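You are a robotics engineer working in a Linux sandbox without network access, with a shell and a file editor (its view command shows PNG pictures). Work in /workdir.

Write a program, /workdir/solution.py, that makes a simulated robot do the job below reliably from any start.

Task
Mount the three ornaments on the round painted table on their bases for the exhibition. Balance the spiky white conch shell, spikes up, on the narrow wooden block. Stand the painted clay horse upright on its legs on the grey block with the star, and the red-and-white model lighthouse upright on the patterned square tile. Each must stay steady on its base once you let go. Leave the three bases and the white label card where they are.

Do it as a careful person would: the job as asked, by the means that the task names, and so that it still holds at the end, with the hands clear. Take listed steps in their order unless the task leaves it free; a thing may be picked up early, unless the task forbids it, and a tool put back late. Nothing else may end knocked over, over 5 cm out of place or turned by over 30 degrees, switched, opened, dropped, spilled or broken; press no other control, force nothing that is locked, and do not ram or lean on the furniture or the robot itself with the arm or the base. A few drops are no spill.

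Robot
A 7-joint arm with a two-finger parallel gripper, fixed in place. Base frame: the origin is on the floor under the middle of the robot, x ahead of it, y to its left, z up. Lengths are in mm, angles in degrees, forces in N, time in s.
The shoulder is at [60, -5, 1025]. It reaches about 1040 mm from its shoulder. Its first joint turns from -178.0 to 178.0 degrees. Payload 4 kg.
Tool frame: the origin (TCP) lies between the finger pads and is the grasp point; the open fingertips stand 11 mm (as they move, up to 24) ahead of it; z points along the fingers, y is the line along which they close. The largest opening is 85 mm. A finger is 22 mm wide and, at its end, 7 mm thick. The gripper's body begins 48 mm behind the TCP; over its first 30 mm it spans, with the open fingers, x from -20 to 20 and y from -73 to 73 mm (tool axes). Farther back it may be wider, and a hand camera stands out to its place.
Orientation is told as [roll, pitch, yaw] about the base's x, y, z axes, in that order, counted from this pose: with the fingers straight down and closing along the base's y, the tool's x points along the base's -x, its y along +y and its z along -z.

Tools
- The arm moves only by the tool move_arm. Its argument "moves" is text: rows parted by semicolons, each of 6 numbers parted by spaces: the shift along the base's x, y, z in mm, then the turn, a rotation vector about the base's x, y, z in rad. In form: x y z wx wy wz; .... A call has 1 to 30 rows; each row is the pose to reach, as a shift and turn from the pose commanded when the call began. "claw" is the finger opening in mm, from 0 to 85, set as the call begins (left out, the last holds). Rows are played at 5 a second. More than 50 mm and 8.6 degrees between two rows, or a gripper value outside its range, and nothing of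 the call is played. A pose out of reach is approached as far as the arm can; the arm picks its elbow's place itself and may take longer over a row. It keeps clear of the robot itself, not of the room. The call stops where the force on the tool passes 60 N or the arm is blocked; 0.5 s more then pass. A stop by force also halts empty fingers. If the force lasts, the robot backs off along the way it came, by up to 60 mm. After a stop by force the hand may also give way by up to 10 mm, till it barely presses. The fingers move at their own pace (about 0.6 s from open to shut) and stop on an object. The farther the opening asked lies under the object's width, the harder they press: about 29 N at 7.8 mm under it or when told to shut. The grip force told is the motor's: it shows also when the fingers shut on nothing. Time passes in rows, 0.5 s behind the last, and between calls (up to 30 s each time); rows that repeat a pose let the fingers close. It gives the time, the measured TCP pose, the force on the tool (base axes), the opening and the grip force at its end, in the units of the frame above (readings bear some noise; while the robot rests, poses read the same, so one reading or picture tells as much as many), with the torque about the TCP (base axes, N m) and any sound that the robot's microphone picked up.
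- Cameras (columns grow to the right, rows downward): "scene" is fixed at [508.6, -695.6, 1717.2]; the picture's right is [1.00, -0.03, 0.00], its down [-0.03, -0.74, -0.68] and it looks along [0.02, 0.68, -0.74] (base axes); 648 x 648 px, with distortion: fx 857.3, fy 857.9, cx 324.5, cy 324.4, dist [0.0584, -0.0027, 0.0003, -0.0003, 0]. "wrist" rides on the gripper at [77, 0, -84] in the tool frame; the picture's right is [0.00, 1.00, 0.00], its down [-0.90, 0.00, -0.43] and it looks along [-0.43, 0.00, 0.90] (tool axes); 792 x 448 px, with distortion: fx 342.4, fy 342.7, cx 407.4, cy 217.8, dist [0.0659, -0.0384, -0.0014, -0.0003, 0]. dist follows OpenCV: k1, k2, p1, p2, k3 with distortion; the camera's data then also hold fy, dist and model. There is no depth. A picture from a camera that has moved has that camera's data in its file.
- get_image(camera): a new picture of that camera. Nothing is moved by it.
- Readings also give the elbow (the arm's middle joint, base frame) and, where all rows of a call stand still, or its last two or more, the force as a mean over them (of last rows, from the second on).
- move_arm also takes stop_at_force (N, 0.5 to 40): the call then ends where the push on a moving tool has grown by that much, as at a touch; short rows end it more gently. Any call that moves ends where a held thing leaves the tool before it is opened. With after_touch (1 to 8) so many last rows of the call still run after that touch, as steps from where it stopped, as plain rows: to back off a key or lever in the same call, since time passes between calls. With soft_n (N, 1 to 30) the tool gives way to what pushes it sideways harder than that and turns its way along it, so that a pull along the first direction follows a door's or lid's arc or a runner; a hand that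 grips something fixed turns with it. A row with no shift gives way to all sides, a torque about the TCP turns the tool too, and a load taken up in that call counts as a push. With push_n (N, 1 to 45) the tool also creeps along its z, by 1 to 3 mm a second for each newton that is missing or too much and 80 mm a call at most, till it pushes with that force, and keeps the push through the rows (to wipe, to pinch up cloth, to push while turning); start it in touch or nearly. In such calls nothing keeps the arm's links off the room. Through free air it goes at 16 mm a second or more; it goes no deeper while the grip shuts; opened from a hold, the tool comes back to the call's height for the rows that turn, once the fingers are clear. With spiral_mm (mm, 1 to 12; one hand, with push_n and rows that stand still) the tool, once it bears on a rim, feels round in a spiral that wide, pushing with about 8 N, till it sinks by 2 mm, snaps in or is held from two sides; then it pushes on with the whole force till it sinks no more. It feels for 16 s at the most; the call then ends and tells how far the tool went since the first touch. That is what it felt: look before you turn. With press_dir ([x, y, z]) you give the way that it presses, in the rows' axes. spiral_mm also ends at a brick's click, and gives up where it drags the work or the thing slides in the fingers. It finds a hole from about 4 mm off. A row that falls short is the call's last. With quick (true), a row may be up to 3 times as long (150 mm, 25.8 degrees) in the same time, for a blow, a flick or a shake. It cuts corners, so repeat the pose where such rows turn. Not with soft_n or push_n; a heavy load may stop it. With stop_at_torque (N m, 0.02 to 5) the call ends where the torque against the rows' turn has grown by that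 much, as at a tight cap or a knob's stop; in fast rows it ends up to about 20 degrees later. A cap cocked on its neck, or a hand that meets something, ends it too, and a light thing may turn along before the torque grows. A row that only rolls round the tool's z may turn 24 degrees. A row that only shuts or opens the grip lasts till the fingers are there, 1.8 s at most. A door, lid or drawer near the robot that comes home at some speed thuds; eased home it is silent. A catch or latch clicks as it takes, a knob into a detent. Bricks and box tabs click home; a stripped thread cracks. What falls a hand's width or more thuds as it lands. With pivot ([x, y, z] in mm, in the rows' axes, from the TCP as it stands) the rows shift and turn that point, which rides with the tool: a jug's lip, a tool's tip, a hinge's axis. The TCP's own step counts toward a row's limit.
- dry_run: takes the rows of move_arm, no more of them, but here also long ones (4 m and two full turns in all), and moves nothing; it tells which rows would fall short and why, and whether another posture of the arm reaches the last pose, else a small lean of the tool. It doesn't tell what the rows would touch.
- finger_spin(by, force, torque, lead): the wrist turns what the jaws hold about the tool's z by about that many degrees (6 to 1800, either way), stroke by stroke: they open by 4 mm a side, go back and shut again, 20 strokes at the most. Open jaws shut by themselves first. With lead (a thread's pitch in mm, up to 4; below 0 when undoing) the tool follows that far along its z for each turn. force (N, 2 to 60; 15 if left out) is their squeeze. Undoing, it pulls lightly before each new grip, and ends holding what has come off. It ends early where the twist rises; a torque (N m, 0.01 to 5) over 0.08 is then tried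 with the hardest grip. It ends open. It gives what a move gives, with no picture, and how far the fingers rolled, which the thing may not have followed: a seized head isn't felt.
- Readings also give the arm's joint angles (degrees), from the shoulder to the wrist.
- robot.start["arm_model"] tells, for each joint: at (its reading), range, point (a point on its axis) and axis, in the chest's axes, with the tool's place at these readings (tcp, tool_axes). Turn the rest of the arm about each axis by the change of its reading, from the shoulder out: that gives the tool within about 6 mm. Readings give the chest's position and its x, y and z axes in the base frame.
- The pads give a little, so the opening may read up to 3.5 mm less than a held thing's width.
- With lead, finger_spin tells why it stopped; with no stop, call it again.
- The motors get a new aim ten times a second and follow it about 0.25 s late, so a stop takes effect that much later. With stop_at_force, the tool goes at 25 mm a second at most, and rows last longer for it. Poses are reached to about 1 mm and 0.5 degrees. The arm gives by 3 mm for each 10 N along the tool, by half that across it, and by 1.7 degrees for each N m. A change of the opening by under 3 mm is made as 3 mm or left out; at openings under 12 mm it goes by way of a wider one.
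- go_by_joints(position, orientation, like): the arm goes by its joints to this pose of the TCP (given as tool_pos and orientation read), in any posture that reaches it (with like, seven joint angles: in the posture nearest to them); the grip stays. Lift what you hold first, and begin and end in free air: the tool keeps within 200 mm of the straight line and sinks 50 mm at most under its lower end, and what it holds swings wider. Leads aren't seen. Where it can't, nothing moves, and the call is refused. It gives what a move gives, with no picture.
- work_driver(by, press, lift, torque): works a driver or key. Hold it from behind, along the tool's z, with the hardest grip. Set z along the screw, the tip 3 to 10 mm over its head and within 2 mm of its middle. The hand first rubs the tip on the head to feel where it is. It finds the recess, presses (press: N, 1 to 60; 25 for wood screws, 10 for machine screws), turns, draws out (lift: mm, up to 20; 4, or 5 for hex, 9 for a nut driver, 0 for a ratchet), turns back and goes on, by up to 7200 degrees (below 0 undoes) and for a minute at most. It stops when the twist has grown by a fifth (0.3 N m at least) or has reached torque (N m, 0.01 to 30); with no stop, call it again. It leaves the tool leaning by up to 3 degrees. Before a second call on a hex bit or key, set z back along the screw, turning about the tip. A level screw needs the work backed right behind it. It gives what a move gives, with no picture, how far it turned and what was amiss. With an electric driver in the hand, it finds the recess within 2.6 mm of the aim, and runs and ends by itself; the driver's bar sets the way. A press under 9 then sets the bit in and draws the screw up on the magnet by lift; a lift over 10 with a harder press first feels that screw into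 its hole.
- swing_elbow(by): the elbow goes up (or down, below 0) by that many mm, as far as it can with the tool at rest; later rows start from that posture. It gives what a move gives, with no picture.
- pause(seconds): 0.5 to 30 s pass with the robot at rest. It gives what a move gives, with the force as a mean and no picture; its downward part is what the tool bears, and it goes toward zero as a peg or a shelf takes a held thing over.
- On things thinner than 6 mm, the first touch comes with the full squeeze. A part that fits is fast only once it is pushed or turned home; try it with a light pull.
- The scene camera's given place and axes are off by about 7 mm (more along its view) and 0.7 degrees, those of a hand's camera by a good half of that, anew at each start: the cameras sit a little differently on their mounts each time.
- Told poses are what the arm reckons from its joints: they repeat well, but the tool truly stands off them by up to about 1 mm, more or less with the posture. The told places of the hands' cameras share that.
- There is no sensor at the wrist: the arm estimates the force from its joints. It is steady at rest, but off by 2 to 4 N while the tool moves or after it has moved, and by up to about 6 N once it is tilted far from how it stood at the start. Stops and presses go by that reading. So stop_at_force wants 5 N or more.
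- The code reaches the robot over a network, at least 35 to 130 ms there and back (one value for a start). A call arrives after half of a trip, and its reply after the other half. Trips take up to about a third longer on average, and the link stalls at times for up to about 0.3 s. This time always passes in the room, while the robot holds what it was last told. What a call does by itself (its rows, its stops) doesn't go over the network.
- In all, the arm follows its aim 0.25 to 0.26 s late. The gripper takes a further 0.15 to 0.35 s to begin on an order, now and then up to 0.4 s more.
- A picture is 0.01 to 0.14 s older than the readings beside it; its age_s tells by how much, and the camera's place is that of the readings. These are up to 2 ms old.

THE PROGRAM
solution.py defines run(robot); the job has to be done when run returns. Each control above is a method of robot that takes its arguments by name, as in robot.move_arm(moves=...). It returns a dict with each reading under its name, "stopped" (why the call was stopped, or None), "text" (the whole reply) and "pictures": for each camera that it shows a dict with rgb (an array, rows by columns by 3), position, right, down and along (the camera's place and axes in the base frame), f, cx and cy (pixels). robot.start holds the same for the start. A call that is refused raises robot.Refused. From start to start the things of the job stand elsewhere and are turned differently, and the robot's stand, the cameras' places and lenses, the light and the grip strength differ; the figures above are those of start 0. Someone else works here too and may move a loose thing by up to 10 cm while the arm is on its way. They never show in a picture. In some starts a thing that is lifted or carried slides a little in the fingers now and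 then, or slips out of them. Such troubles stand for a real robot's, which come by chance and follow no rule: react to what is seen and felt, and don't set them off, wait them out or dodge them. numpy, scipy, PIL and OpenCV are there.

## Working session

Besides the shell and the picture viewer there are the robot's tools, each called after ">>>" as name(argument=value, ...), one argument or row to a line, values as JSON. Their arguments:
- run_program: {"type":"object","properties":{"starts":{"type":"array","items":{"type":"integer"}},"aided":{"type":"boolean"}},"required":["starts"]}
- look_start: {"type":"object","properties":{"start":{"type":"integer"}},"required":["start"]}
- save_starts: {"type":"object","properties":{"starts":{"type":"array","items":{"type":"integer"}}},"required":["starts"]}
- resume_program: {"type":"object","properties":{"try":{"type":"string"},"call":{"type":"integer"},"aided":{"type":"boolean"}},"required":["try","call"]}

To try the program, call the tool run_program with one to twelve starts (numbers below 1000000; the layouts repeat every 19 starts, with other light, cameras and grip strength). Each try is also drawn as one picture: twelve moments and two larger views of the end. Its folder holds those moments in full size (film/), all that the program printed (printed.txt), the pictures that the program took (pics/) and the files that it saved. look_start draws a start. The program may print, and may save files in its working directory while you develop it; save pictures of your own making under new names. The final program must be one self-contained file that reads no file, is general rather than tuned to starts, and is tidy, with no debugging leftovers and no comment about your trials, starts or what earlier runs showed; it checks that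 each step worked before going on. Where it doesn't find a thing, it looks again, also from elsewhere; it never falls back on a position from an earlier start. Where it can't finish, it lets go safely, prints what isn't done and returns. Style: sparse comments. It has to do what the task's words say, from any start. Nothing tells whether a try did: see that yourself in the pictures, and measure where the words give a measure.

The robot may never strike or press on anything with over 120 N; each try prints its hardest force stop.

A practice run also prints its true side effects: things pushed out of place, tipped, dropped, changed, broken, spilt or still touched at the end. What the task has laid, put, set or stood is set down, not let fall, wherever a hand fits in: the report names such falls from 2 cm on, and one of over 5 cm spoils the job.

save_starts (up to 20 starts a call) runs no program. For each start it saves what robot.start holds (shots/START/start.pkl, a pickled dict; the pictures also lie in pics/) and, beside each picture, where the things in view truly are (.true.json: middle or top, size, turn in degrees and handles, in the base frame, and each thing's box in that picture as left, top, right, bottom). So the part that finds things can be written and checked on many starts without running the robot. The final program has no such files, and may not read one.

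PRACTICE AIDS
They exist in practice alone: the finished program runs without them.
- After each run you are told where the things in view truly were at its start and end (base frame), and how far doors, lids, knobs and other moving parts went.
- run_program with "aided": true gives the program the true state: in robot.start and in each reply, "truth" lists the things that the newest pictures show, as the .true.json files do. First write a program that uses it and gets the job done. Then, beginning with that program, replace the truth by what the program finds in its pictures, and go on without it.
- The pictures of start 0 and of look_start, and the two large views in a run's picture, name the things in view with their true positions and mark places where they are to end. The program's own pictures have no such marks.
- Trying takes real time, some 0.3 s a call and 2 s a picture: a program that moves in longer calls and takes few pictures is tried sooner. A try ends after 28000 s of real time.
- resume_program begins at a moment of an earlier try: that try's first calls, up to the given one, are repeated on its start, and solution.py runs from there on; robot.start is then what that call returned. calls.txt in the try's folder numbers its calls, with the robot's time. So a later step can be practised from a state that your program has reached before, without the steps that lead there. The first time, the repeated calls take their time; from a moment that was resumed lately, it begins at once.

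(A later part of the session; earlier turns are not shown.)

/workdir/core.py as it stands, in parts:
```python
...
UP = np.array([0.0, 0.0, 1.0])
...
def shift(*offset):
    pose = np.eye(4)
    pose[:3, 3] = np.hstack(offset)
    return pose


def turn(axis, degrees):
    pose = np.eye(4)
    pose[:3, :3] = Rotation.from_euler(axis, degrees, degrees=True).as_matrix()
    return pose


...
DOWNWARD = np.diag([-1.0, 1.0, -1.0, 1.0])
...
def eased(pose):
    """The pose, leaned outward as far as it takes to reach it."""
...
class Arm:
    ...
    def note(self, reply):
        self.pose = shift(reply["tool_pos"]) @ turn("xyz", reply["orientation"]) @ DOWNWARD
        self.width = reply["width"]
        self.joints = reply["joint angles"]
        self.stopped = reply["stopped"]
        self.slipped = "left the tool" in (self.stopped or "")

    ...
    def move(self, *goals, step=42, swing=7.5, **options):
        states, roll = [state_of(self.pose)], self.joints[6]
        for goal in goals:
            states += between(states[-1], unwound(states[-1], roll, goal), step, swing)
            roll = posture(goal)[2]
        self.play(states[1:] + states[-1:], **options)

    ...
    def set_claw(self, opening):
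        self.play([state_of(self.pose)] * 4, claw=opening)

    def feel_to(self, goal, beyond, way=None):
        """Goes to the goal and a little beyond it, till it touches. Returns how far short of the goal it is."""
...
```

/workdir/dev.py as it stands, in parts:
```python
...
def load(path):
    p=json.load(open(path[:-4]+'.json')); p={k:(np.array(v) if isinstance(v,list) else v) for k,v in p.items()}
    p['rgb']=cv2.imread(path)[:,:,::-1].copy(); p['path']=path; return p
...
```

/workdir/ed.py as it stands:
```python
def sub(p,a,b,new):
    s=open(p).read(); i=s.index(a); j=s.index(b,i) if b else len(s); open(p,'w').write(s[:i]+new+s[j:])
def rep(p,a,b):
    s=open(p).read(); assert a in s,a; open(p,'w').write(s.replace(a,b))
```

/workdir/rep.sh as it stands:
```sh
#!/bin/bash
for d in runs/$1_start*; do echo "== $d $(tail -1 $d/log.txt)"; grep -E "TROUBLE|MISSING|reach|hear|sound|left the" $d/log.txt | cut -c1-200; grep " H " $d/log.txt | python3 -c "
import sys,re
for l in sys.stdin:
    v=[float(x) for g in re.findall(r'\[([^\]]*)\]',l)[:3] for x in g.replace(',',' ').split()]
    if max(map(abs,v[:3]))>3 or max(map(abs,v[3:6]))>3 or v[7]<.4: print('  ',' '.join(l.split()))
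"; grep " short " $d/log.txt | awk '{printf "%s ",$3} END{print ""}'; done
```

```bash
cd /workdir && cp core.py core_v2.py; ./rep.sh 019; for s in 101 109; do echo "--- $s"; grep -B7 -A14 "TROUBLE" runs/019_start$s/log.txt | grep -v " C " | cut -c1-210; done
```

```text
== runs/019_start100 132 end 246
   49 H conch shell d [ 0.3 -0. -1.6] [-0.4 -0.1 -0.5] [0.95, 0.36] [773. -5.7 43.4 144.7 0.4] true [771.0, -4.0] 41.0 145.0 1
-0.8 0.6 0.0 -0.7 -0.2 0.6 
== runs/019_start101 240 end 390
75  .36 {} [537.5, 165.2, 799.8] [-0.1, 0.0, -146.5] F [-0.3, 0.1, -0.7] w 0.0 18.9 J [ 39  46  33  94 -31  50  40] stopped in row 10: the held thing left the tool; the commanded pose is
75 TROUBLE the ornament slipped out of the fingers
77 TROUBLE the clay horse slipped out of the fingers
   48 H conch shell d [-0.2 1.7 5.4] [ 2.9 -0.1 0.6] [0.96, 0.57] [622. -11.1 35.5 179.3 2.6] true [619.0, -12.0] 34.0 180.0 3
   120 H clay horse d [ 0.7 0.8 -1. ] [-3.3 1.5 0.2] [0.9, 0.75] [532.7 182.7 19.5 45.6 80.4] true [538.0, 178.0] 17.0 46.0 80
   156 H clay horse d [ 0.2 -0.2 0.2] [0.1 3.8 0.5] [0.75, 0.62] [386.5 210.8 17.2 64.5 3.6] true [391.0, 218.0] 17.0 65.0 5
   189 H clay horse d [ 1.4 -0.2 9.7] [-0.3 -5.5 -0.2] [1.0, 0.58] [592.9 143.5 20.9 15.6 5.4] true [601.0, 148.0] 20.0 15.0 7
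-1.4 -0.1 -0.3 0.2 -0.5 -0.2 -0.2 0.4 -4.3 0.3 2.4 
== runs/019_start102 140 end 241
-1.3 0.3 0.4 -0.3 0.7 0.8 
== runs/019_start103 134 end 242
-1.0 -1.0 -0.0 -0.3 -0.0 0.7 
== runs/019_start104 136 end 250
122 TROUBLE the lighthouse is not where it was
-1.4 0.4 0.1 -0.2 1.0 0.4 
== runs/019_start105 131 end 235
-1.0 -1.9 0.5 -0.2 0.0 0.6 
== runs/019_start106 157 end 276
34 TROUBLE the conch shell is not where it was
   72 H conch shell d [-0.4 0.7 3.1] [-0.4 0.1 -0.3] [0.96, 0.57] [577.2 120.9 13.2 0.6 0.4] true [580.0, 121.0] 16.0 0.0 0
   101 H clay horse d [-1.4 -1.2 2.7] [-6.3 0.2 -0.8] [0.94, 0.46] [738.1 331. 12.9 101.9 6.1] true [734.0, 340.0] 14.0 101.0 7
-0.6 -0.0 0.0 -2.5 0.0 0.8 
== runs/019_start107 133 end 244
-1.4 0.1 0.5 -0.4 0.3 -0.0 
== runs/019_start108 157 end 284
   95 H clay horse d [-0.3 -0. -0.2] [ 1.1 -0.5 -0.5] [0.93, 0.39] [475.9 96. 16.3 20.1 1.2] true [484.0, 100.0] 17.0 20.0 0
   124 H lighthouse d [-0.6 0.5 13.8] [ 0.8 -1. 0. ] [0.91, 0.73] [532.5 9.9 3.1 57.9 1.1] true [531.0, 9.0] 0.0 3.0 1
0.4 -0.4 -1.1 0.8 0.8 -0.6 -0.3 3.2 
== runs/019_start109 220 end 359
44  .18 {} [487.6, -22.5, 776.6] [0.0, 0.2, 166.6] F [-1.8, -0.9, -1.3] w 64.8 0.4 J [ -5  39  -3 110   4  32 -14] stopped in row 4: the held thing left the tool; the commanded pose is 
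44 TROUBLE the ornament slipped out of the fingers
47 TROUBLE the conch shell slipped out of the fingers
86  .41 {} [533.9, -10.9, 779.2] [0.0, -0.4, 164.5] F [-1.4, 0.8, 0.5] w 58.3 38.8 J [ -2  42  -1 100   1  38 -15] stopped in row 5: the held thing left the tool; the commanded pose is 
86 TROUBLE the ornament slipped out of the fingers
88 TROUBLE the conch shell slipped out of the fingers
   156 H clay horse d [-0.4 -2.1 1.7] [-14.9 -0.5 -0.2] [0.78, 0.66] [510.9 176.5 13.7 145.4 14.7] true [503.0, 181.0] 12.0 145.0 15
   193 H lighthouse d [-0.7 -0. 12. ] [ 0.3 -0. -0.4] [0.94, 0.71] [637.7 221.5 12.7 -14.3 0.4] true [638.0, 220.0] 13.0 91.0 0
-1.2 -1.2 -1.4 -1.2 0.0 0.4 -0.2 0.0 
== runs/019_start110 164 end 298
   106 H clay horse d [-0.4 0.4 -3.5] [-0.2 1.5 -0.3] [0.79, 0.79] [459.2 229.6 35.5 169.9 1.6] true [449.0, 233.0] 33.0 170.0 1
-1.0 -0.0 0.2 0.2 0.2 3.1 -0.5 -0.1 
== runs/019_start111 231 end 386
35 TROUBLE the conch shell is not where it was
116 TROUBLE the grey block is not where it was
   84 H conch shell d [-0.1 0.2 0.5] [ 1.1 0.5 -5.5] [0.95, 0.58] [ 883.7 37.4 40.6 -145.5 22.5] true [879.0, 35.0] 19.0 -145.0 22
   110 H clay horse d [ 1.1 -1.2 -3.1] [-6.5 0.1 0.1] [0.76, 0.72] [583.7 182.9 18.8 -98.2 6.5] true [580.0, 172.0] 16.0 -98.0 8
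   116 H clay horse d [ 1. 0.3 12.6] [ 0.5 4.1 -0.2] [0.88, 0.62] [771.8 69.3 19. -79.5 4. ] true [774.0, 59.0] 14.0 -80.0 4
   166 H clay horse d [ 0.7 -1.2 -2.1] [-7.1 -0.2 0.1] [0.76, 0.7] [585.2 182.7 18.2 -97.7 7. ] true [581.0, 172.0] 15.0 -98.0 8
-1.2 4.2 0.3 7.8 -0.3 1.8 0.1 0.5 
--- 101
68  .32 {'stop_at_force': 5.5} [439.5, 212.7, 766.7] [0.0, -0.3, -97.7] F [-0.4, 0.5, -1.2] w 63.9 0.0 J [ 42  41  18 109 -21  34  72] 
68 short -0.3
70  .33 {'claw': 0} [439.6, 212.7, 766.8] [0.0, -0.3, -97.7] F [-0.4, 0.4, -1.4] w 38.1 26.1 J [ 42  41  18 109 -21  33  72] 
72  .34 {} [440.0, 212.8, 784.4] [0.0, -0.3, -97.7] F [-1.7, -0.2, -3.1] w 38.1 25.9 J [ 42  39  19 108 -20  36  71] 
72 H clay horse d [-1.2  0.4  1.4] [ 0.3 -0.8  0.2] [0.93, 0.51] [440.9 221.1  15.6  82.1   1.1] true [442.0, 230.0] 17.0 83.0 0
75  .36 {} [537.5, 165.2, 799.8] [-0.1, 0.0, -146.5] F [-0.3, 0.1, -0.7] w 0.0 18.9 J [ 39  46  33  94 -31  50  40] stopped in row 10: the held thing left the tool; the commanded pose is
75 TROUBLE the ornament slipped out of the fingers
77  .37 {'claw': 64} [537.5, 165.3, 800.0] [0.0, 0.0, -146.5] F [-0.4, 0.0, -0.6] w 64.4 0.2 J [ 39  46  33  94 -31  50  40] 
77 TROUBLE the clay horse slipped out of the fingers
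79  .38 {} [537.3, 164.8, 894.7] [0.0, 0.0, -146.5] F [0.1, 0.6, -1.5] w 64.4 0.2 J [ 41  38  36  88 -24  62  35] 
83  .39 {} [434.6, 190.3, 994.7] [0.2, 0.0, -24.5] F [-0.4, 0.3, -2.1] w 64.4 0.0 J [ 34  18  10  95  -4  67 132] 
86  .41 {} [576.5, 200.3, 994.4] [-0.4, -0.1, -105.5] F [-0.6, -0.2, -1.4] w 64.4 0.0 J [ 35  37  28  66 -17  81  65] 
89  .43 {} [585.3, 105.8, 996.1] [0.0, -0.1, 174.9] F [-1.5, 1.0, -1.1] w 64.4 0.0 J [ 35  38  46  71 -27  82   3] 
91  .45 {} [536.2, 108.9, 914.7] [0.1, 0.0, 131.6] F [-0.3, -1.2, -0.4] w 64.4 0.0 J [ 46  41  58  91 -36  69 -30] 
93  .47 {} [512.5, 12.3, 995.3] [0.3, 0.2, 65.3] F [-1.1, 0.1, -1.0] w 64.4 0.1 J [ 46  39  79  90 -38  83 -80] 
93 S lighthouse [460.5  88.8  -0.  -90.3   0. ] [4.75, 0.66] true [460.0, 89.0] 0.0 -167.0 0
93 S clay horse [532.6 181.2   2.   45.1  78.6] [4.97, 0.71] true [537.0, 177.0] 0.0 45.0 78
93 S conch shell [ 620.9  -11.3   24.  -179.5    0. ] [3.08, 0.67] true [619.0, -10.0] 24.0 -180.0 0
93 S grey block [588.1 144.8  -0.   15.2   0. ] [3.52, 0.75] true [587.0, 144.0] 0.0 106.0 0
93 S wooden block [620.7 -10.8  -0.   -0.    0. ] [0.89, 0.85] true [620.0, -10.0] 0.0 -90.0 0
93 S tile [528.8 267.7  -0.   78.    0. ] [3.78, 0.73] true [528.0, 267.0] 0.0 78.0 0
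93 S label card [690.9 169.5  -0.   69.8   0. ] [4.58, 0.66] true [690.0, 170.0] 0.0 -110.0 0
106  .49 {'claw': 85} [495.0, 117.4, 935.7] [5.4, 5.1, -147.8] F [0.0, -0.5, -2.4] w 85.2 0.0 J [ 47  25  42 103 -17  52  32] 
--- 109
35 T conch shell [488.9 -22.5  -0.  166.5   0. ] true [488.0, -23.0] 0.0 166.0 0
40  .15 {'stop_at_force': 5.5} [488.4, -22.2, 760.9] [0.0, -0.3, 166.1] F [-1.0, -0.5, -0.6] w 85.2 0.0 J [ -5  41  -3 109   4  30 -14] 
41  .16 {'stop_at_force': 5.5} [488.9, -22.5, 760.8] [0.3, 0.5, 166.7] F [0.7, 0.0, 1.9] w 85.2 0.1 J [ -5  41  -2 110   4  29 -14] 
41 short -1.2
43  .17 {'claw': 0} [488.5, -22.7, 761.1] [0.3, 0.3, 166.7] F [0.6, -1.3, 3.5] w 76.1 38.6 J [ -5  41  -3 110   4  29 -14] 
44  .18 {} [487.6, -22.5, 776.6] [0.0, 0.2, 166.6] F [-1.8, -0.9, -1.3] w 64.8 0.4 J [ -5  39  -3 110   4  32 -14] stopped in row 4: the held thing left the tool; the commanded pose is 
44 TROUBLE the ornament slipped out of the fingers
47  .19 {'claw': 85} [487.8, -23.0, 778.4] [-0.2, 0.2, 166.5] F [-1.2, 0.2, -2.4] w 85.2 0.2 J [ -6  38  -3 110   4  32 -13] 
47 TROUBLE the conch shell slipped out of the fingers
49  .20 {} [487.2, -23.0, 893.6] [-0.2, 0.3, 166.6] F [-0.9, -1.6, -2.1] w 85.2 0.0 J [ -6  26  -4 104   2  50 -12] 
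53  .21 {} [517.5, -50.4, 993.8] [0.2, 0.0, 46.0] F [0.2, 0.6, -1.9] w 85.2 0.1 J [  11   24   26   88  -11   71 -117] 
56  .23 {} [654.3, -10.6, 995.7] [0.2, -0.1, 126.8] F [-2.9, -0.4, 0.3] w 85.2 0.0 J [  2  42   7  54  -4  85 -50] 
59  .25 {} [629.5, 81.8, 995.3] [0.1, 0.0, -154.4] F [-1.0, -2.9, -2.2] w 85.2 0.1 J [  3  40 -11  59   7  82  13] 
61  .27 {} [583.9, 60.9, 915.3] [-0.2, 0.0, -110.8] F [-0.4, 0.1, -0.5] w 85.2 0.1 J [ -6  38 -22  80  15  65  51] 
64  .29 {} [528.3, 143.6, 994.6] [0.0, -0.2, -45.5] F [-0.7, 0.7, -3.2] w 85.2 0.0 J [ -7  33 -41  80  22  75 100] 
64 S lighthouse [484.7  88.3  -0.  -18.5   0. ] [5.0, 0.69] true [485.0, 88.0] 0.0 80.0 0
64 S clay horse [509.  177.9  -0.1 145.3   0. ] [4.45, 0.62] true [503.0, 181.0] 0.0 145.0 0
64 S conch shell [489.1 -21.8  -0.  164.9   0. ] [4.9, 0.66] true [488.0, -23.0] 0.0 165.0 0
64 S grey block [638.9  91.4  -0.   58.2   0. ] [5.0, 0.69] true [640.0, 90.0] 0.0 -32.0 0
64 S wooden block [750.  -20.   -0.  174.9   0. ] [4.4, 0.9] true [751.0, -22.0] 0.0 -95.0 0
64 S tile [638.6 221.    0.    0.2   0. ] [3.87, 0.69] true [640.0, 220.0] 0.0 180.0 0
64 S label card [738.7 121.1  -0.   69.6   0. ] [3.92, 0.65] true [740.0, 120.0] 0.0 -110.0 0
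70  .31 {'claw': 85} [487.5, -21.4, 894.7] [-0.3, 0.1, 164.9] F [0.4, -0.2, -0.2] w 85.2 0.0 J [ -4  26  -2 103   1  50 -13] 
--
80  .37 {'stop_at_force': 5.5} [488.1, -21.8, 760.8] [0.0, 0.1, 164.6] F [1.0, 0.8, 3.9] w 85.2 0.0 J [ -4  41  -1 110   1  29 -14] 
80 short -1.2
82  .38 {'claw': 0} [487.3, -23.4, 761.0] [0.2, -0.2, 164.5] F [0.0, 0.1, 4.4] w 76.1 38.9 J [ -4  41  -1 110   1  30 -13] 
83  .39 {} [487.1, -22.3, 776.0] [-0.2, -0.3, 164.5] F [-0.7, 0.1, -1.4] w 76.1 38.5 J [ -4  39  -1 110   1  32 -13] 
83 H conch shell d [-0.7  0.   1.6] [1.5 0.1 0.5] [0.93, 0.54] [487.7 -21.2  13.7 164.    1.7] true [487.0, -23.0] 14.0 164.0 1
86  .41 {} [533.9, -10.9, 779.2] [0.0, -0.4, 164.5] F [-1.4, 0.8, 0.5] w 58.3 38.8 J [ -2  42  -1 100   1  38 -15] stopped in row 5: the held thing left the tool; the commanded pose is 
86 TROUBLE the ornament slipped out of the fingers
88  .42 {'claw': 85} [533.9, -10.9, 779.2] [0.0, -0.4, 164.5] F [-1.7, 1.2, 0.2] w 85.2 0.1 J [ -2  42  -1 100   1  38 -15] 
88 TROUBLE the conch shell slipped out of the fingers
90  .43 {} [534.4, -10.7, 895.4] [0.0, -0.3, 164.5] F [-0.1, 0.9, -2.4] w 85.2 0.0 J [ -2  31  -1  94   0  55 -14] 
94  .44 {} [552.6, -65.5, 979.1] [-0.3, 0.0, 62.0] F [-2.3, 0.6, -1.1] w 85.2 0.1 J [  9  29  26  82 -13  71 -99] 
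97  .46 {} [671.6, 12.8, 980.6] [0.2, 0.0, 145.6] F [-2.0, -0.3, -0.9] w 85.2 0.0 J [  4  45   6  50  -4  85 -33] 
100  .48 {} [622.0, 93.8, 980.6] [0.3, 0.2, -135.8] F [-1.9, -1.0, -1.1] w 85.2 0.0 J [  4  39 -12  63   8  78  30] 
102  .50 {} [583.4, 61.3, 898.8] [0.0, -0.3, -94.0] F [-2.8, -0.6, 1.0] w 85.2 0.1 J [ -6  39 -21  82  15  62  67] 
105  .52 {} [506.7, 123.2, 980.5] [-0.1, 0.0, -29.9] F [-1.7, 1.8, -1.1] w 85.2 0.1 J [-11  30 -41  87  21  71 116] 
105 S lighthouse [484.8  88.3  -0.  -24.7   0. ] [4.75, 0.7] true [485.0, 88.0] 0.0 80.0 0
105 S clay horse [508.8 177.9  -0.1 145.2   0. ] [3.59, 0.6] true [503.0, 181.0] 0.0 145.0 0
105 S conch shell [514.   -4.3  -0.  175.8   0. ] [4.87, 0.63] true [513.0, -5.0] 0.0 175.0 0
105 S grey block [639.   91.1  -0.   58.5   0. ] [5.0, 0.68] true [640.0, 90.0] 0.0 -32.0 0
105 S wooden block [749.6 -19.9  -0.  175.2   0. ] [4.64, 0.92] true [751.0, -22.0] 0.0 -95.0 0
105 S tile [638.7 220.9   0.    0.2   0. ] [3.57, 0.68] true [640.0, 220.0] 0.0 180.0 0
105 S label card [738.5 121.4  -0.   70.2   0. ] [4.51, 0.68] true [740.0, 120.0] 0.0 -110.0 0
114  .54 {'claw': 85} [518.6, 1.2, 898.4] [0.1, -0.1, -177.0] F [-1.6, 1.4, -0.7] w 85.2 0.1 J [-1 29 -2 97  1 54  2] 
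```

```bash
cd /workdir && awk '$1>=100 && $1<=150' runs/019_start111/log.txt | cut -c1-200 | head -40; echo ------; awk '$1>=40 && $1<=126' runs/019_start104/log.txt | cut -c1-200
```

```text
101  .48 {'claw': 64} [570.0, 193.0, 841.4] [8.1, 0.1, -98.2] F [0.0, -0.6, 0.6] w 64.4 0.0 J [  8  42 -25  90  29  47  37] 
101 C light 0.11 0.64 0.6 | clay  1.00 0.61 0.5 | conch 0.13 0.64 13.8 | grey  0.94 0.82 3.3 | woode 0.41 0.68 1.7 | tile 1.00 0.79 1.0 | label 0.10 0.85 0.5
101 T clay horse [581.5 181.7  -0.1 -98.2   0. ] true [580.0, 172.0] 0.0 -98.0 0
106  .50 {'stop_at_force': 5.5} [581.3, 191.3, 767.2] [8.1, 0.1, -98.2] F [0.8, -1.4, 1.5] w 64.4 0.0 J [ 10  50 -21  91  32  39  34] 
106 short 0.3
109  .51 {'claw': 0} [582.2, 191.4, 767.8] [8.0, -0.2, -98.2] F [-0.7, -1.0, 3.0] w 38.0 44.5 J [ 10  50 -21  90  32  39  34] 
110  .52 {} [581.6, 191.2, 784.0] [8.0, -0.1, -98.2] F [1.1, 0.9, -2.2] w 38.0 45.0 J [ 10  48 -22  90  32  41  35] 
110 H clay horse d [ 1.1 -1.2 -3.1] [-6.5  0.1  0.1] [0.76, 0.72] [583.7 182.9  18.8 -98.2   6.5] true [580.0, 172.0] 16.0 -98.0 8
110 C grey  0.95 0.77 5.7 | woode 0.16 0.88 2.5 | tile 0.85 0.88 2.2
116  .54 {} [771.1, 76.6, 798.0] [1.5, -0.3, -80.1] F [0.0, 1.1, 1.6] w 38.4 45.1 J [  0  73 -30  28  29  80  86] 
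116  .55 {} [771.0, 76.9, 797.8] [1.5, -0.2, -79.7] F [-0.4, -1.1, 2.1] w 38.4 44.8 J [  0  73 -30  29  29  80  86] 
116 H clay horse d [ 1.   0.3 12.6] [ 0.5  4.1 -0.2] [0.88, 0.62] [771.8  69.3  19.  -79.5   4. ] true [774.0, 59.0] 14.0 -80.0 4
116 C light 0.84 0.51 0.7 | conch 0.42 0.27 4.7 | grey  0.22 0.01 10.8 | woode 0.38 0.75 1.2 | label 0.83 0.35 0.9
116 TROUBLE the grey block is not where it was
122  .57 {} [581.6, 190.5, 793.9] [1.7, -4.1, -98.6] F [1.1, 0.9, -1.1] w 38.0 44.6 J [ 10  51 -24  80  28  55  39] 
123  .58 {} [581.8, 190.9, 794.2] [2.2, -4.0, -98.6] F [1.3, 0.4, -1.4] w 38.0 44.1 J [ 10  51 -24  81  28  54  39] 
125  .59 {'stop_at_force': 5.5} [581.5, 190.2, 784.1] [2.1, -4.8, -98.1] F [1.0, -0.4, 0.5] w 38.0 44.6 J [ 10  52 -23  81  29  54  39] stopped in row 6: the force on the tool changed by as much as wa
127  .60 {'stop_at_force': 5.5} [581.6, 190.0, 784.5] [1.8, -4.2, -98.6] F [1.8, -0.5, 0.3] w 38.0 44.7 J [ 10  52 -23  81  28  54  39] stopped in row 5: the force on the tool changed by as much as wa
127 short 7.8
129  .61 {'claw': 64} [581.7, 189.9, 784.6] [1.8, -3.7, -98.6] F [2.1, 0.1, -0.1] w 64.0 0.1 J [  9  52 -24  81  28  54  39] 
130  .62 {} [581.2, 191.6, 814.2] [1.8, -3.7, -98.6] F [0.2, 0.3, -0.8] w 64.0 0.0 J [  9  50 -24  80  27  57  40] 
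132  .63 {} [579.0, 198.5, 909.4] [1.8, -3.7, -98.7] F [0.7, -0.2, -0.7] w 64.0 0.1 J [  9  43 -27  73  23  69  43] 
134  .64 {} [668.0, 221.0, 980.0] [0.2, 0.0, -48.5] F [0.1, 0.0, -0.4] w 64.0 0.0 J [ 10  56 -36  36  30  94 101] 
137  .66 {} [700.8, 154.0, 979.7] [-0.1, 0.2, -130.1] F [0.4, 1.3, 0.0] w 64.0 0.1 J [  8  57 -23  30  19  95  30] 
140  .68 {} [714.4, 79.8, 979.8] [0.0, -0.2, 153.4] F [0.3, 0.4, 0.0] w 64.0 0.0 J [  4  56 -13  29  11  95 -37] 
143  .70 {} [710.4, 105.4, 900.6] [0.0, -0.1, 110.7] F [0.2, -0.6, -0.2] w 64.0 0.0 J [  7  56  -8  43   6  81 -81] 
145  .72 {} [677.3, 26.2, 979.7] [0.2, -0.1, 49.1] F [1.1, 0.8, -0.7] w 64.0 0.1 J [   4   46    5   48   -4   85 -131] 
145 S lighthouse [663.4  79.3  -0.    9.    0. ] [4.76, 0.68] true [664.0, 79.0] 0.0 10.0 0
145 S clay horse [581.9 181.7  -0.1 -97.5   0. ] [4.21, 0.6] true [581.0, 172.0] 0.0 -98.0 0
145 S conch shell [ 896.2   40.6   24.  -150.9    0. ] [2.55, 0.72] true [894.0, 40.0] 24.0 -152.0 0
145 S grey block [787.7  39.   -0.   99.9   0. ] [4.61, 0.71] true [787.0, 39.0] 0.0 10.0 0
145 S wooden block [897.2  43.5  -0.   48.1   0. ] [1.21, 0.72] true [897.0, 43.0] 0.0 -42.0 0
145 S tile [763.7 213.2   0.    6.7   0. ] [4.75, 0.82] true [764.0, 212.0] 0.0 97.0 0
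145 S label card [889.9 170.8  -0.   70.3   0. ] [3.04, 0.66] true [890.0, 170.0] 0.0 -110.0 0
------
40  .15 {'stop_at_force': 5.5} [598.2, 22.2, 760.9] [0.2, 0.2, -179.2] F [0.1, 0.3, 0.5] w 85.2 0.1 J [ 2 50 -1 87  2 44 -3] 
41  .16 {'stop_at_force': 5.5} [597.8, 23.2, 760.6] [-0.1, -0.1, -178.8] F [0.1, 0.2, 1.8] w 85.2 0.1 J [ 1 50 -1 86  1 44 -2] 
41 short -1.4
43  .17 {'claw': 0} [597.4, 23.2, 760.8] [-0.4, -0.4, -178.7] F [-0.9, 1.1, 4.1] w 76.0 33.6 J [ 1 50 -2 86  1 44 -2] 
44  .18 {} [597.4, 22.3, 776.2] [-0.3, -0.5, -178.7] F [0.3, -1.3, -2.7] w 76.0 33.5 J [ 1 48 -2 86  1 46 -2] 
44 H conch shell d [-0.  -0.2 -0.3] [0.3 0.4 0.1] [0.96, 0.52] [ 598.9   22.8   15.9 -178.8    0.6] true [597.0, 22.0] 15.0 -178.0 0
44 C grey  0.96 0.54 3.0
48  .20 {} [770.5, -9.1, 801.8] [0.0, 0.1, 179.7] F [0.8, 0.3, -2.7] w 76.0 33.9 J [-1 72  0 27  0 81  0] 
48 H conch shell d [-0.2  0.7  0.4] [ 0.4  1.2 -0.1] [0.96, 0.59] [772.1  -9.5  40.8 179.8   1.4] true [770.0, -10.0] 40.0 -180.0 1
48 C woode 0.11 0.96 0.4 | label 0.55 0.45 1.0
48 T wooden block [770.8 -10.   -0.   -0.1   0. ] true [770.0, -10.0] 0.0 -90.0 0
52  .22 {'stop_at_force': 5.5} [772.1, -11.8, 785.0] [-0.3, 0.3, -180.0] F [0.4, 1.1, -0.4] w 76.0 33.4 J [-1 72  0 28  0 79  1] stopped in row 11: the force on the tool changed by as much as was ask
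52 short 0.4
54  .23 {'claw': 85} [770.9, -10.3, 784.8] [-0.2, 0.3, -180.0] F [0.5, 1.1, 0.3] w 84.8 0.1 J [-1 72  0 29  0 79  1] 
55  .24 {} [770.9, -10.4, 814.7] [-0.2, 0.3, -180.0] F [0.4, 0.6, -0.4] w 84.8 0.0 J [-1 71  0 26  0 83  1] 
57  .25 {} [770.3, -10.6, 909.3] [0.1, 5.1, -180.0] F [0.9, 0.0, -2.3] w 84.8 0.0 J [-1 61  0 30  0 83  1] 
58  .26 {'claw': 85} [770.4, -10.6, 909.3] [0.1, 5.1, -180.0] F [0.7, 0.3, -2.4] w 84.8 0.1 J [-1 61  0 30  0 83  1] 
58 C light 0.52 0.63 0.2 | clay  0.07 0.90 0.5 | conch 1.00 0.70 0.8 | woode 0.10 0.92 13.9 | tile 0.92 0.82 1.2 | label 1.00 0.65 1.2
58 T conch shell [772.8 -10.5  24.  179.8   0. ] true [770.0, -11.0] 24.0 -180.0 0
61  .28 {'claw': 85} [596.1, 250.3, 892.4] [0.0, -0.1, -179.9] F [0.6, -0.1, -1.5] w 84.8 0.0 J [ 25  46  -1  66   0  68 -25] 
61 C light 0.57 0.66 0.2 | clay  1.00 0.65 0.5 | grey  1.00 0.75 0.7
61 T clay horse [587.1 250.4  -0.1 179.9   0. ] true [577.0, 250.0] 0.0 180.0 0
63  .30 {'claw': 64} [596.4, 250.2, 842.1] [0.0, -0.1, 179.6] F [0.3, -0.2, -0.8] w 64.0 0.1 J [ 25  49   0  70   0  61 -25] 
63 C light 0.33 0.61 2.3 | clay  1.00 0.65 0.2 | grey  1.00 0.72 1.2
63 T clay horse [587.1 250.2  -0.1 179.9   0. ] true [577.0, 250.0] 0.0 180.0 0
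68  .32 {'stop_at_force': 5.5} [597.0, 250.1, 766.7] [-0.1, 0.0, -179.9] F [2.4, 1.4, 0.0] w 64.0 0.0 J [ 25  55   0  73   0  52 -25] 
69  .33 {'stop_at_force': 5.5} [597.1, 250.1, 767.1] [-0.1, 0.0, -179.9] F [2.5, 1.3, 0.0] w 64.0 0.1 J [ 25  55   0  73   0  52 -25] 
69 short 0.1
71  .34 {'claw': 0} [596.8, 250.6, 767.5] [0.3, 0.1, -179.9] F [1.0, -0.7, -1.1] w 38.0 33.5 J [ 25  55   0  73   1  52 -25] 
72  .35 {} [596.4, 250.4, 784.3] [0.3, 0.1, -179.9] F [-0.5, 0.3, -1.4] w 38.0 33.6 J [ 25  53   0  72   1  54 -25] 
72 H clay horse d [ 0.6  0.  -1.3] [ 0.  -0.   0.1] [0.79, 0.65] [587.4 250.4  18.3 180.    0.3] true [577.0, 250.0] 17.0 -180.0 0
72 C light 0.25 0.62 0.9 | grey  1.00 0.52 2.0
76  .37 {} [628.7, 142.7, 800.2] [-0.1, 0.4, 115.6] F [0.1, 3.0, -2.7] w 38.0 33.4 J [ 22  51  16  74 -14  56 -69] 
76 H clay horse d [ 0.   0.1 -1.7] [ 0.3  0.  -0. ] [0.79, 0.69] [624.8 151.9  34.4 115.6   0.6] true [620.0, 160.0] 33.0 116.0 0
76 C light 0.72 0.55 0.5 | grey  0.24 0.84 1.5 | tile 0.97 0.83 0.9 | label 0.16 0.66 3.8
76 T grey block [625.  149.3   0.  115.9   0. ] true [624.0, 149.0] 0.0 -154.0 0
79  .39 {'stop_at_force': 5.5} [627.6, 143.3, 783.5] [-0.2, -0.1, 115.6] F [-0.9, 0.4, 0.7] w 38.0 33.9 J [ 22  53  15  75 -15  54 -68] stopped in row 10: the force on the tool changed by as much as w
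79 short -0.2
81  .40 {'claw': 64} [627.6, 143.3, 783.5] [-0.2, -0.1, 116.1] F [-0.3, 1.0, 0.6] w 64.0 0.1 J [ 22  53  15  75 -15  54 -68] 
83  .41 {} [628.1, 143.5, 813.8] [-0.2, -0.1, 116.1] F [-0.1, 0.9, -2.0] w 64.0 0.1 J [ 22  50  16  74 -14  58 -68] 
84  .42 {} [626.8, 143.1, 908.4] [-0.2, -0.1, 116.1] F [0.5, 0.5, -1.8] w 64.0 0.0 J [ 22  44  17  68 -12  70 -70] 
86  .43 {'claw': 85} [626.8, 143.1, 908.4] [-0.2, -0.1, 116.1] F [0.5, 0.7, -1.7] w 85.2 0.0 J [ 22  44  17  68 -12  70 -70] 
86 C light 0.95 0.65 0.3 | clay  1.00 0.67 1.1 | grey  0.32 0.76 1.4 | tile 1.00 0.90 0.6 | label 1.00 0.56 1.0
86 T clay horse [623.5 153.   16.4 116.2   0. ] true [619.0, 161.0] 16.0 116.0 0
89  .45 {'claw': 85} [502.2, 94.6, 920.9] [0.1, -20.2, 61.9] F [1.7, 1.8, -1.4] w 85.2 0.1 J [ 16  22  21 110 -37  47 -90] 
89 C light 1.00 0.66 0.4 | clay  1.00 0.61 1.5 | conch 0.43 0.54 1.4 | grey  0.56 0.50 1.0 | woode 0.44 0.84 13.9 | tile 0.55 0.49 0.4 | label 1.00 0.41 1.4
89 T lighthouse [520.4 130.2  -0.  104.8   0. ] true [520.0, 130.0] 0.0 180.0 0
91  .47 {'claw': 66} [507.9, 109.1, 873.5] [0.3, -20.0, 59.7] F [0.2, 0.2, -0.7] w 66.0 0.0 J [ 16  27  18 113 -43  39 -87] 
91 C light 1.00 0.70 0.1 | clay  0.80 0.62 1.6 | conch 0.07 0.59 6.1 | grey  0.61 0.46 1.2 | woode 0.39 0.83 14.1 | label 0.84 0.48 1.7
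91 T lighthouse [520.5 130.2  -0.  101.6   0. ] true [520.0, 130.0] 0.0 180.0 0
96  .49 {'stop_at_force': 5.5} [521.8, 132.5, 803.1] [-0.2, -20.0, 56.3] F [0.4, 0.8, -1.9] w 66.0 0.0 J [ 14  36  11 114 -54  27 -81] 
97  .50 {'stop_at_force': 5.5} [522.2, 131.5, 804.4] [-0.2, -20.0, 56.9] F [0.3, 0.4, -1.3] w 66.0 0.1 J [ 14  36  11 114 -54  28 -81] 
97 short 1.0
99  .51 {'claw': 0} [522.2, 131.5, 804.4] [-0.3, -20.0, 56.9] F [-0.3, 0.7, 1.4] w 40.8 34.5 J [ 14  36  11 114 -54  27 -81] 
100  .52 {} [521.7, 131.5, 821.0] [-0.3, -20.0, 56.9] F [0.6, -1.3, -3.0] w 40.8 33.8 J [ 16  34  13 114 -51  30 -84] 
100 H lighthouse d [-0.2 -0.1  0. ] [-0.7  0.6  0.3] [0.97, 0.7] [519.7 129.8  16.4 101.7   0.8] true [520.0, 129.0] 16.0 180.0 0
100 C clay  0.29 0.74 1.6 | grey  0.61 0.48 2.7 | label 0.79 0.62 1.4
106  .54 {} [657.6, 11.8, 832.7] [-0.1, -19.9, 56.4] F [0.6, 0.1, -1.4] w 40.8 33.4 J [  3  46  20  84 -43  51 -86] 
110  .55 {} [751.3, 228.4, 829.3] [0.0, -20.1, 55.4] F [1.4, -0.2, -1.2] w 40.8 33.3 J [  22   59   23   56  -40   58 -117] 
112  .56 {} [777.7, 291.2, 830.3] [-0.1, -20.1, 54.9] F [0.4, -0.6, -1.6] w 40.8 33.1 J [  24   66   25   40  -39   64 -128] 
112 H lighthouse d [ 0.  -0.3  0.2] [-0.6  0.7  0. ] [0.97, 0.72] [775.9 289.3  25.5 100.    0.7] true [776.0, 289.0] 26.0 178.0 0
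112 C tile 0.41 0.79 0.5 | label 0.42 0.34 0.5
112 T tile [777.  289.9   0.   24.7   0. ] true [776.0, 289.0] 0.0 115.0 0
116  .58 {'stop_at_force': 5.5} [779.1, 292.3, 812.7] [0.1, -19.8, 54.5] F [1.3, -0.1, 0.8] w 40.8 33.1 J [  24   68   25   39  -40   63 -128] stopped in row 12: the force on the tool changed by as mu
116 short 0.4
117  .59 {'claw': 66} [779.1, 292.3, 812.7] [0.1, -19.8, 54.5] F [1.3, -0.1, 0.3] w 66.4 0.1 J [  24   68   25   39  -40   63 -128] 
119  .60 {} [772.2, 283.8, 840.9] [0.1, -19.8, 54.5] F [-0.3, 0.0, -2.4] w 66.4 0.0 J [  24   64   25   42  -39   64 -128] 
120  .61 {} [753.9, 257.0, 930.0] [0.1, -19.8, 54.5] F [2.1, 1.1, -0.2] w 66.4 0.1 J [  23   56   26   44  -37   71 -128] 
122  .62 {'claw': 85} [753.9, 257.1, 930.1] [0.1, -19.8, 54.5] F [1.9, 1.0, -0.4] w 85.2 0.0 J [  23   56   26   44  -37   71 -128] 
122 C light 1.00 0.35 0.8 | tile 0.36 0.41 0.5 | label 0.66 0.00 5.2
122 TROUBLE the lighthouse is not where it was
125  .64 {} [626.3, -3.7, 995.3] [0.3, 0.1, 52.0] F [1.2, 0.3, -0.5] w 85.2 0.1 J [  15   40   33   63  -21   83 -114] 
```

```bash
cd /workdir && python3 - <<'E'
import pickle,numpy as np,cv2
for run,name,rng in (('019_start104','wooden plaque',range(5,14)),('019_start111','lino block',range(14,26))):
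    R=pickle.load(open(f'runs/{run}/rec.pkl','rb'))
    for i,r in enumerate(R):
        t=[x for x in r['truth'] if x['name']==name]
        print(run,i,r['n'],r['held'],r['tool'][:3,3].round(),t and (t[0]['centre'],t[0]['yaw'],t[0]['tilt']))
R=pickle.load(open('runs/019_start104/rec.pkl','rb'))
ims=[R[i]['pic']['rgb'] for i in (8,9)]
R=pickle.load(open('runs/019_start111/rec.pkl','rb'))
k=[i for i,r in enumerate(R) if r['n']==56][0]
ims2=[R[i]['pic']['rgb'] for i in (k-1,k)]
cv2.imwrite('v_a.png',np.vstack([np.hstack(ims),np.hstack(ims2)])[...,::-1])
E
grep -n "" runs/019_start104/calls.txt | sed -n 19,27p | cut -c1-600
```

```text
019_start104 0 2 None [586.  15. 980.] ([770.0, -10.0, 717.0], -90.0, 0)
019_start104 1 4 None [719.  19. 980.] ([770.0, -10.0, 717.0], -90.0, 0)
019_start104 2 6 None [710. 112. 980.] ([770.0, -10.0, 717.0], -90.0, 0)
019_start104 3 8 None [677. 106. 900.] ([770.0, -10.0, 717.0], -90.0, 0)
019_start104 4 10 None [642. 200. 980.] ([770.0, -10.0, 717.0], -90.0, 0)
019_start104 5 12 None [598.  22. 886.] ([770.0, -10.0, 717.0], -90.0, 0)
019_start104 6 14 None [598.  23. 837.] ([770.0, -10.0, 717.0], -90.0, 0)
019_start104 7 19 conch shell [597.  22. 776.] ([770.0, -10.0, 717.0], -90.0, 0)
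019_start104 8 21 conch shell [770.  -9. 802.] ([770.0, -10.0, 717.0], -90.0, 0)
019_start104 9 27 None [770. -11. 909.] ([770.0, -1.0, 717.0], -87.0, 0)
019_start104 10 29 None [596. 250. 892.] ([770.0, -1.0, 717.0], -87.0, 0)
019_start104 11 31 None [596. 250. 842.] ([770.0, -1.0, 717.0], -87.0, 0)
019_start104 12 36 clay horse [596. 250. 784.] ([770.0, -1.0, 717.0], -87.0, 0)
019_start104 13 38 clay horse [629. 143. 800.] ([770.0, -1.0, 717.0], -87.0, 0)
019_start104 14 44 None [627. 143. 908.] ([770.0, -1.0, 717.0], -87.0, 0)
019_start104 15 46 None [502.  95. 921.] ([770.0, -1.0, 717.0], -87.0, 0)
019_start104 16 48 None [508. 109. 874.] ([770.0, -1.0, 717.0], -87.0, 0)
019_start104 17 53 lighthouse [522. 132. 821.] ([770.0, -1.0, 717.0], -87.0, 0)
019_start104 18 57 lighthouse [778. 291. 830.] ([770.0, -1.0, 717.0], -87.0, 0)
019_start104 19 63 None [754. 257. 930.] ([770.0, -1.0, 717.0], -87.0, 0)
019_start104 20 65 None [626.  -4. 995.] ([770.0, -1.0, 717.0], -87.0, 0)
019_start104 21 67 None [718.  41. 995.] ([770.0, -1.0, 717.0], -87.0, 0)
019_start104 22 69 None [706. 131. 995.] ([770.0, -1.0, 717.0], -87.0, 0)
019_start104 23 71 None [686. 112. 915.] ([770.0, -1.0, 717.0], -87.0, 0)
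019_start104 24 73 None [625. 191. 995.] ([770.0, -1.0, 717.0], -87.0, 0)
019_start111 0 2 None [643.  28. 980.] ([772.0, 71.0, 713.0], 10.0, 0)
019_start111 1 4 None [719.  31. 981.] ([772.0, 71.0, 713.0], 10.0, 0)
019_start111 2 6 None [710. 116. 980.] ([772.0, 71.0, 713.0], 10.0, 0)
019_start111 3 8 None [708. 116. 900.] ([772.0, 71.0, 713.0], 10.0, 0)
019_start111 4 10 None [683. 210. 980.] ([772.0, 71.0, 713.0], 10.0, 0)
019_start111 5 12 None [627. -11. 887.] ([772.0, 71.0, 713.0], 10.0, 0)
019_start111 6 14 None [628. -10. 837.] ([772.0, 71.0, 713.0], 10.0, 0)
019_start111 7 18 None [638. 197. 995.] ([772.0, 71.0, 713.0], 10.0, 0)
019_start111 8 20 None [695. 174. 995.] ([772.0, 71.0, 713.0], 10.0, 0)
019_start111 9 22 None [713.  92. 995.] ([772.0, 71.0, 713.0], 10.0, 0)
019_start111 10 24 None [711. 106. 916.] ([772.0, 71.0, 713.0], 10.0, 0)
019_start111 11 26 None [704.  13. 995.] ([772.0, 71.0, 713.0], 10.0, 0)
019_start111 12 28 None [568.  42. 887.] ([772.0, 71.0, 713.0], 10.0, 0)
019_start111 13 30 None [568.  42. 836.] ([772.0, 71.0, 713.0], 10.0, 0)
019_start111 14 35 conch shell [569.  42. 774.] ([772.0, 71.0, 713.0], 10.0, 0)
019_start111 15 38 conch shell [872.  31. 804.] ([772.0, 71.0, 713.0], 10.0, 0)
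019_start111 16 45 None [831.  11. 907.] ([772.0, 71.0, 713.0], 10.0, 0)
019_start111 17 47 None [563. 193. 891.] ([772.0, 71.0, 713.0], 10.0, 0)
019_start111 18 49 None [570. 193. 841.] ([772.0, 71.0, 713.0], 10.0, 0)
019_start111 19 53 clay horse [582. 191. 784.] ([772.0, 71.0, 713.0], 10.0, 0)
019_start111 20 56 clay horse [771.  77. 798.] ([787.0, 39.0, 713.0], 10.0, 0)
019_start111 21 65 None [668. 221. 980.] ([787.0, 39.0, 713.0], 10.0, 0)
019_start111 22 67 None [701. 154. 980.] ([787.0, 39.0, 713.0], 10.0, 0)
019_start111 23 69 None [714.  80. 980.] ([787.0, 39.0, 713.0], 10.0, 0)
019_start111 24 71 None [710. 105. 901.] ([787.0, 39.0, 713.0], 10.0, 0)
019_start111 25 73 None [677.  26. 980.] ([787.0, 39.0, 713.0], 10.0, 0)
019_start111 26 76 None [564. 194. 890.] ([787.0, 39.0, 713.0], 10.0, 0)
019_start111 27 78 None [571. 193. 841.] ([787.0, 39.0, 713.0], 10.0, 0)
019_start111 28 82 clay horse [583. 191. 784.] ([787.0, 39.0, 713.0], 10.0, 0)
019_start111 29 85 clay horse [776.  44. 798.] ([787.0, 39.0, 713.0], 10.0, 0)
019_start111 30 91 None [774.  44. 908.] ([787.0, 39.0, 713.0], 10.0, 0)
019_start111 31 93 None [643.  75. 926.] ([787.0, 39.0, 713.0], 10.0, 0)
019_start111 32 95 None [652.  78. 877.] ([787.0, 39.0, 713.0], 10.0, 0)
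019_start111 33 99 lighthouse [665.  79. 821.] ([787.0, 39.0, 713.0], 10.0, 0)
019_start111 34 101 lighthouse [764. 214. 828.] ([787.0, 39.0, 713.0], 10.0, 0)
019_start111 35 107 None [745. 205. 935.] ([787.0, 39.0, 713.0], 10.0, 0)
019_start111 36 110 None [641.  18. 996.] ([787.0, 39.0, 713.0], 10.0, 0)
019_start111 37 112 None [719.  19. 995.] ([787.0, 39.0, 713.0], 10.0, 0)
019_start111 38 114 None [711. 105. 995.] ([787.0, 39.0, 713.0], 10.0, 0)
019_start111 39 116 None [711. 105. 915.] ([787.0, 39.0, 713.0], 10.0, 0)
019_start111 40 118 None [688. 199. 996.] ([787.0, 39.0, 713.0], 10.0, 0)
19:19 44.0 s get_image
20:20 48.5 s move_arm
21:21 48.6 s get_image
22:22 51.8 s move_arm
23:23 53.5 s move_arm
24:24 55.1 s move_arm
25:25 56.7 s move_arm
26:26 58.0 s move_arm
27:27 58.1 s get_image
```

View /workdir/v_a.png

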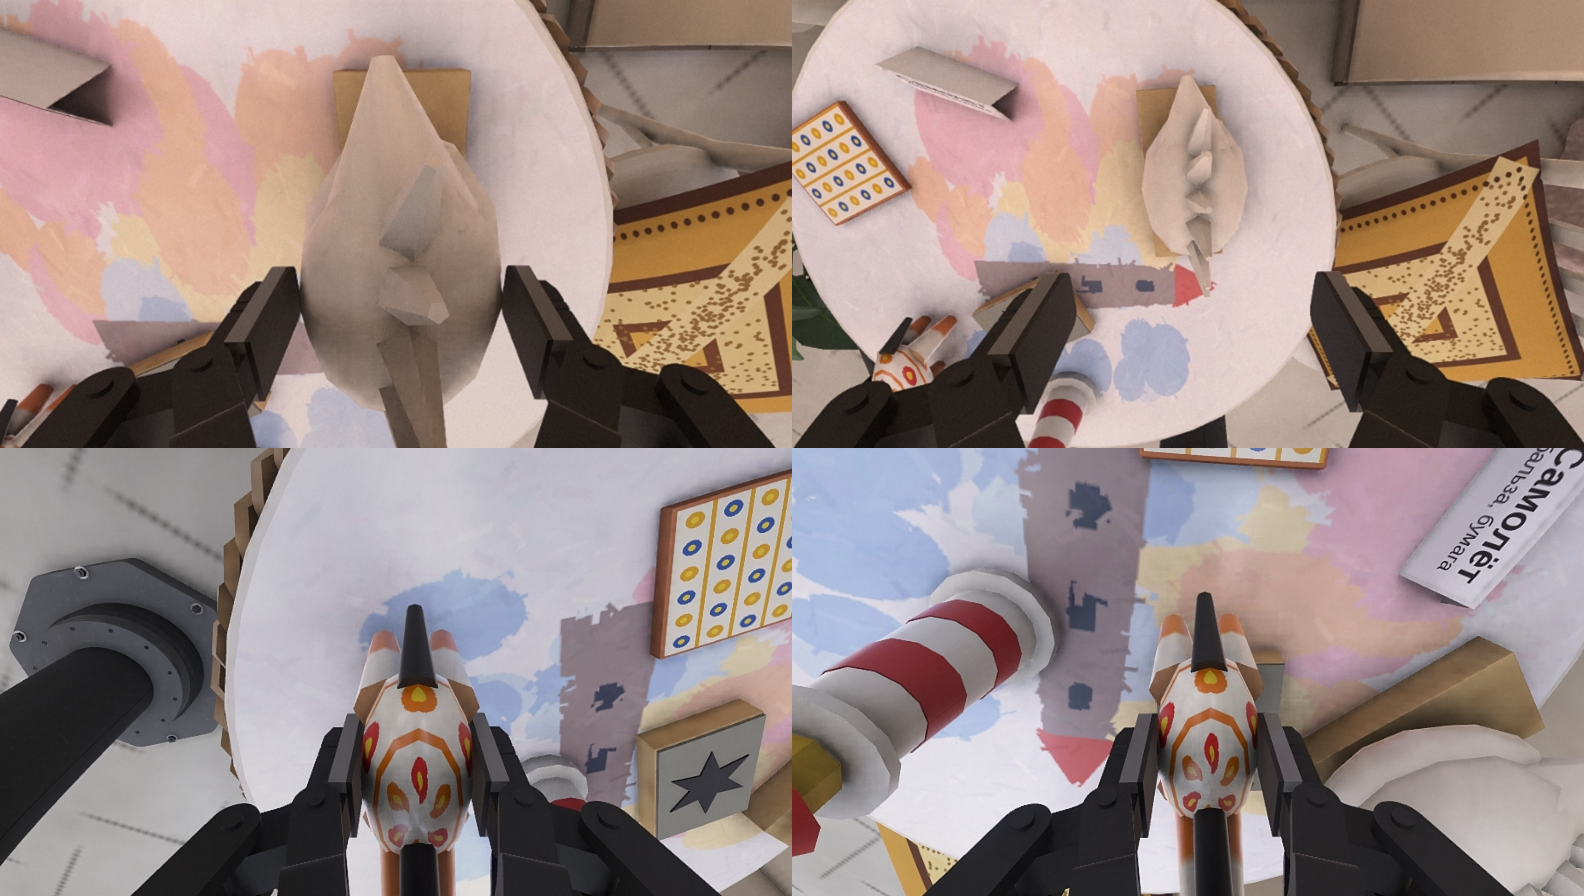

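```bash
cd /workdir && cp solution.py solution_dev_keep.py && cat core.py > solution.py && cat >> solution.py <<'E'

def run(robot):
    r=robot.move_arm(moves="0 0 0 0 0 0") if 'tool_pos' not in robot.start else robot.start
    arm=Arm.__new__(Arm); arm.robot=robot; arm.note(r)
    def show(tag):
        r=robot.get_image(camera='wrist')
        print(tag,round(r['t'],1),r['tool_pos'],r['contact_force'],r['width'],[(t['name'][:5],t['centre'],t['yaw'],t['tilt']) for t in r['truth'] if t['name'] in('wooden plaque','conch shell')])
    show('start')
    goal=shift(770.9,-10.3,784.5)@turn('z',180)@DOWNWARD
    print(arm.feel_to(goal,12,-UP)); show('down')
    arm.set_claw(85); show('open')
    arm.move(arm.pose@shift(0,0,-30),step=10); show('up30')
    arm.move(eased(arm.pose@shift(0,0,-95)),step=25); show('up')
E
```

```text
(no output)
```

>>> resume_program(
  try="runs/019_start104",
  call=21,
  aided=true,
)

```text
start 104: the program crashed; ended at 49 s after 1 calls; force stops 0; side effects: conch is still touched; picture: runs/020_start104/film.png
truly, at the start (base frame, mm): clay horse middle [577.0, 250.0, 760.0], turned 180.0 degrees; lino block middle [624.0, 149.0, 713.0], turned -154.0 degrees; small model lighthouse middle [520.0, 130.0, 772.0], turned 180.0 degrees; painted tile middle [776.0, 289.0, 709.0], turned 115.0 degrees; conch shell middle [597.0, 23.0, 757.0], turned -179.0 degrees; wooden plaque middle [770.0, -10.0, 717.0], turned -90.0 degrees
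truly, at the end (base frame, mm): clay horse middle [577.0, 250.0, 760.0], turned 180.0 degrees; lino block middle [624.0, 149.0, 713.0], turned -154.0 degrees; small model lighthouse middle [520.0, 130.0, 772.0], turned 180.0 degrees; painted tile middle [776.0, 289.0, 709.0], turned 115.0 degrees; conch shell middle [770.0, -10.0, 798.0], turned -180.0 degrees; wooden plaque middle [770.0, -10.0, 717.0], turned -90.0 degrees; exhibit label middle [840.0, 170.0, 724.0], turned -110.0 degrees; painted round table middle [685.0, 110.0, 352.0], turned 180.0 degrees
Traceback (most recent call last):
  File "solution.py", line 1226, in run
    show('start')
    ~~~~^^^^^^^^^
  File "solution.py", line 1225, in show
    print(tag,round(r['t'],1),r['tool_pos'],r['contact_force'],r['width'],[(t['name'][:5],t['centre'],t['yaw'],t['tilt']) for t in r['truth'] if t['name'] in('wooden plaque','conch shell')])
                    ~^^^^^
KeyError: 't'
```

```bash
cd /workdir && python3 - <<'E'
from ed import *
rep('solution.py',"print(tag,round(r['t'],1),r['tool_pos'],r['contact_force'],r['width'],","print(tag,arm.pose[:3,3].round(1),arm.width,")
E
```

```text
(no output)
```

>>> resume_program(
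  try="runs/019_start104",
  call=21,
  aided=true,
)

```text
start 104: the program ran to its end; ended at 57 s after 9 calls; force stops 0; side effects: none; picture: runs/021_start104/film.png
truly, at the start (base frame, mm): clay horse middle [577.0, 250.0, 760.0], turned 180.0 degrees; lino block middle [624.0, 149.0, 713.0], turned -154.0 degrees; small model lighthouse middle [520.0, 130.0, 772.0], turned 180.0 degrees; painted tile middle [776.0, 289.0, 709.0], turned 115.0 degrees; conch shell middle [597.0, 23.0, 757.0], turned -179.0 degrees; wooden plaque middle [770.0, -10.0, 717.0], turned -90.0 degrees
truly, at the end (base frame, mm): clay horse middle [577.0, 250.0, 760.0], turned 180.0 degrees; lino block middle [624.0, 149.0, 713.0], turned -154.0 degrees; small model lighthouse middle [520.0, 130.0, 772.0], turned 180.0 degrees; painted tile middle [776.0, 289.0, 709.0], turned 115.0 degrees; conch shell middle [771.0, -11.0, 781.0], turned -179.0 degrees; wooden plaque middle [770.0, -10.0, 717.0], turned -90.0 degrees; exhibit label middle [840.0, 170.0, 724.0], turned -110.0 degrees; painted round table middle [685.0, 110.0, 352.0], turned 180.0 degrees
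start [770.7  -9.6 802.2] 76.0 [('conch', [770.0, -10.0, 798.0], -180.0, 1), ('woode', [770.0, -10.0, 717.0], -90.0, 0)]
0.6000000000000227
down [771.9 -10.5 785.1] 76.0 [('conch', [771.0, -11.0, 781.0], -179.0, 0), ('woode', [770.0, -10.0, 717.0], -90.0, 0)]
open [770.8 -10.3 784.7] 84.8 [('conch', [771.0, -11.0, 781.0], -179.0, 0), ('woode', [770.0, -10.0, 717.0], -90.0, 0)]
up30 [770.9 -10.6 814.9] 84.8 [('conch', [771.0, -11.0, 781.0], -179.0, 0), ('woode', [770.0, -10.0, 717.0], -90.0, 0)]
up [770.9 -10.7 910.3] 84.8 [('conch', [771.0, -11.0, 781.0], -179.0, 0), ('woode', [770.0, -10.0, 717.0], -90.0, 0)]
```

```bash
cd /workdir && python3 - <<'E'
from ed import *
rep('solution.py',"    print(arm.feel_to(goal,12,-UP)); show('down')\n","")
E
```

```text
(no output)
```

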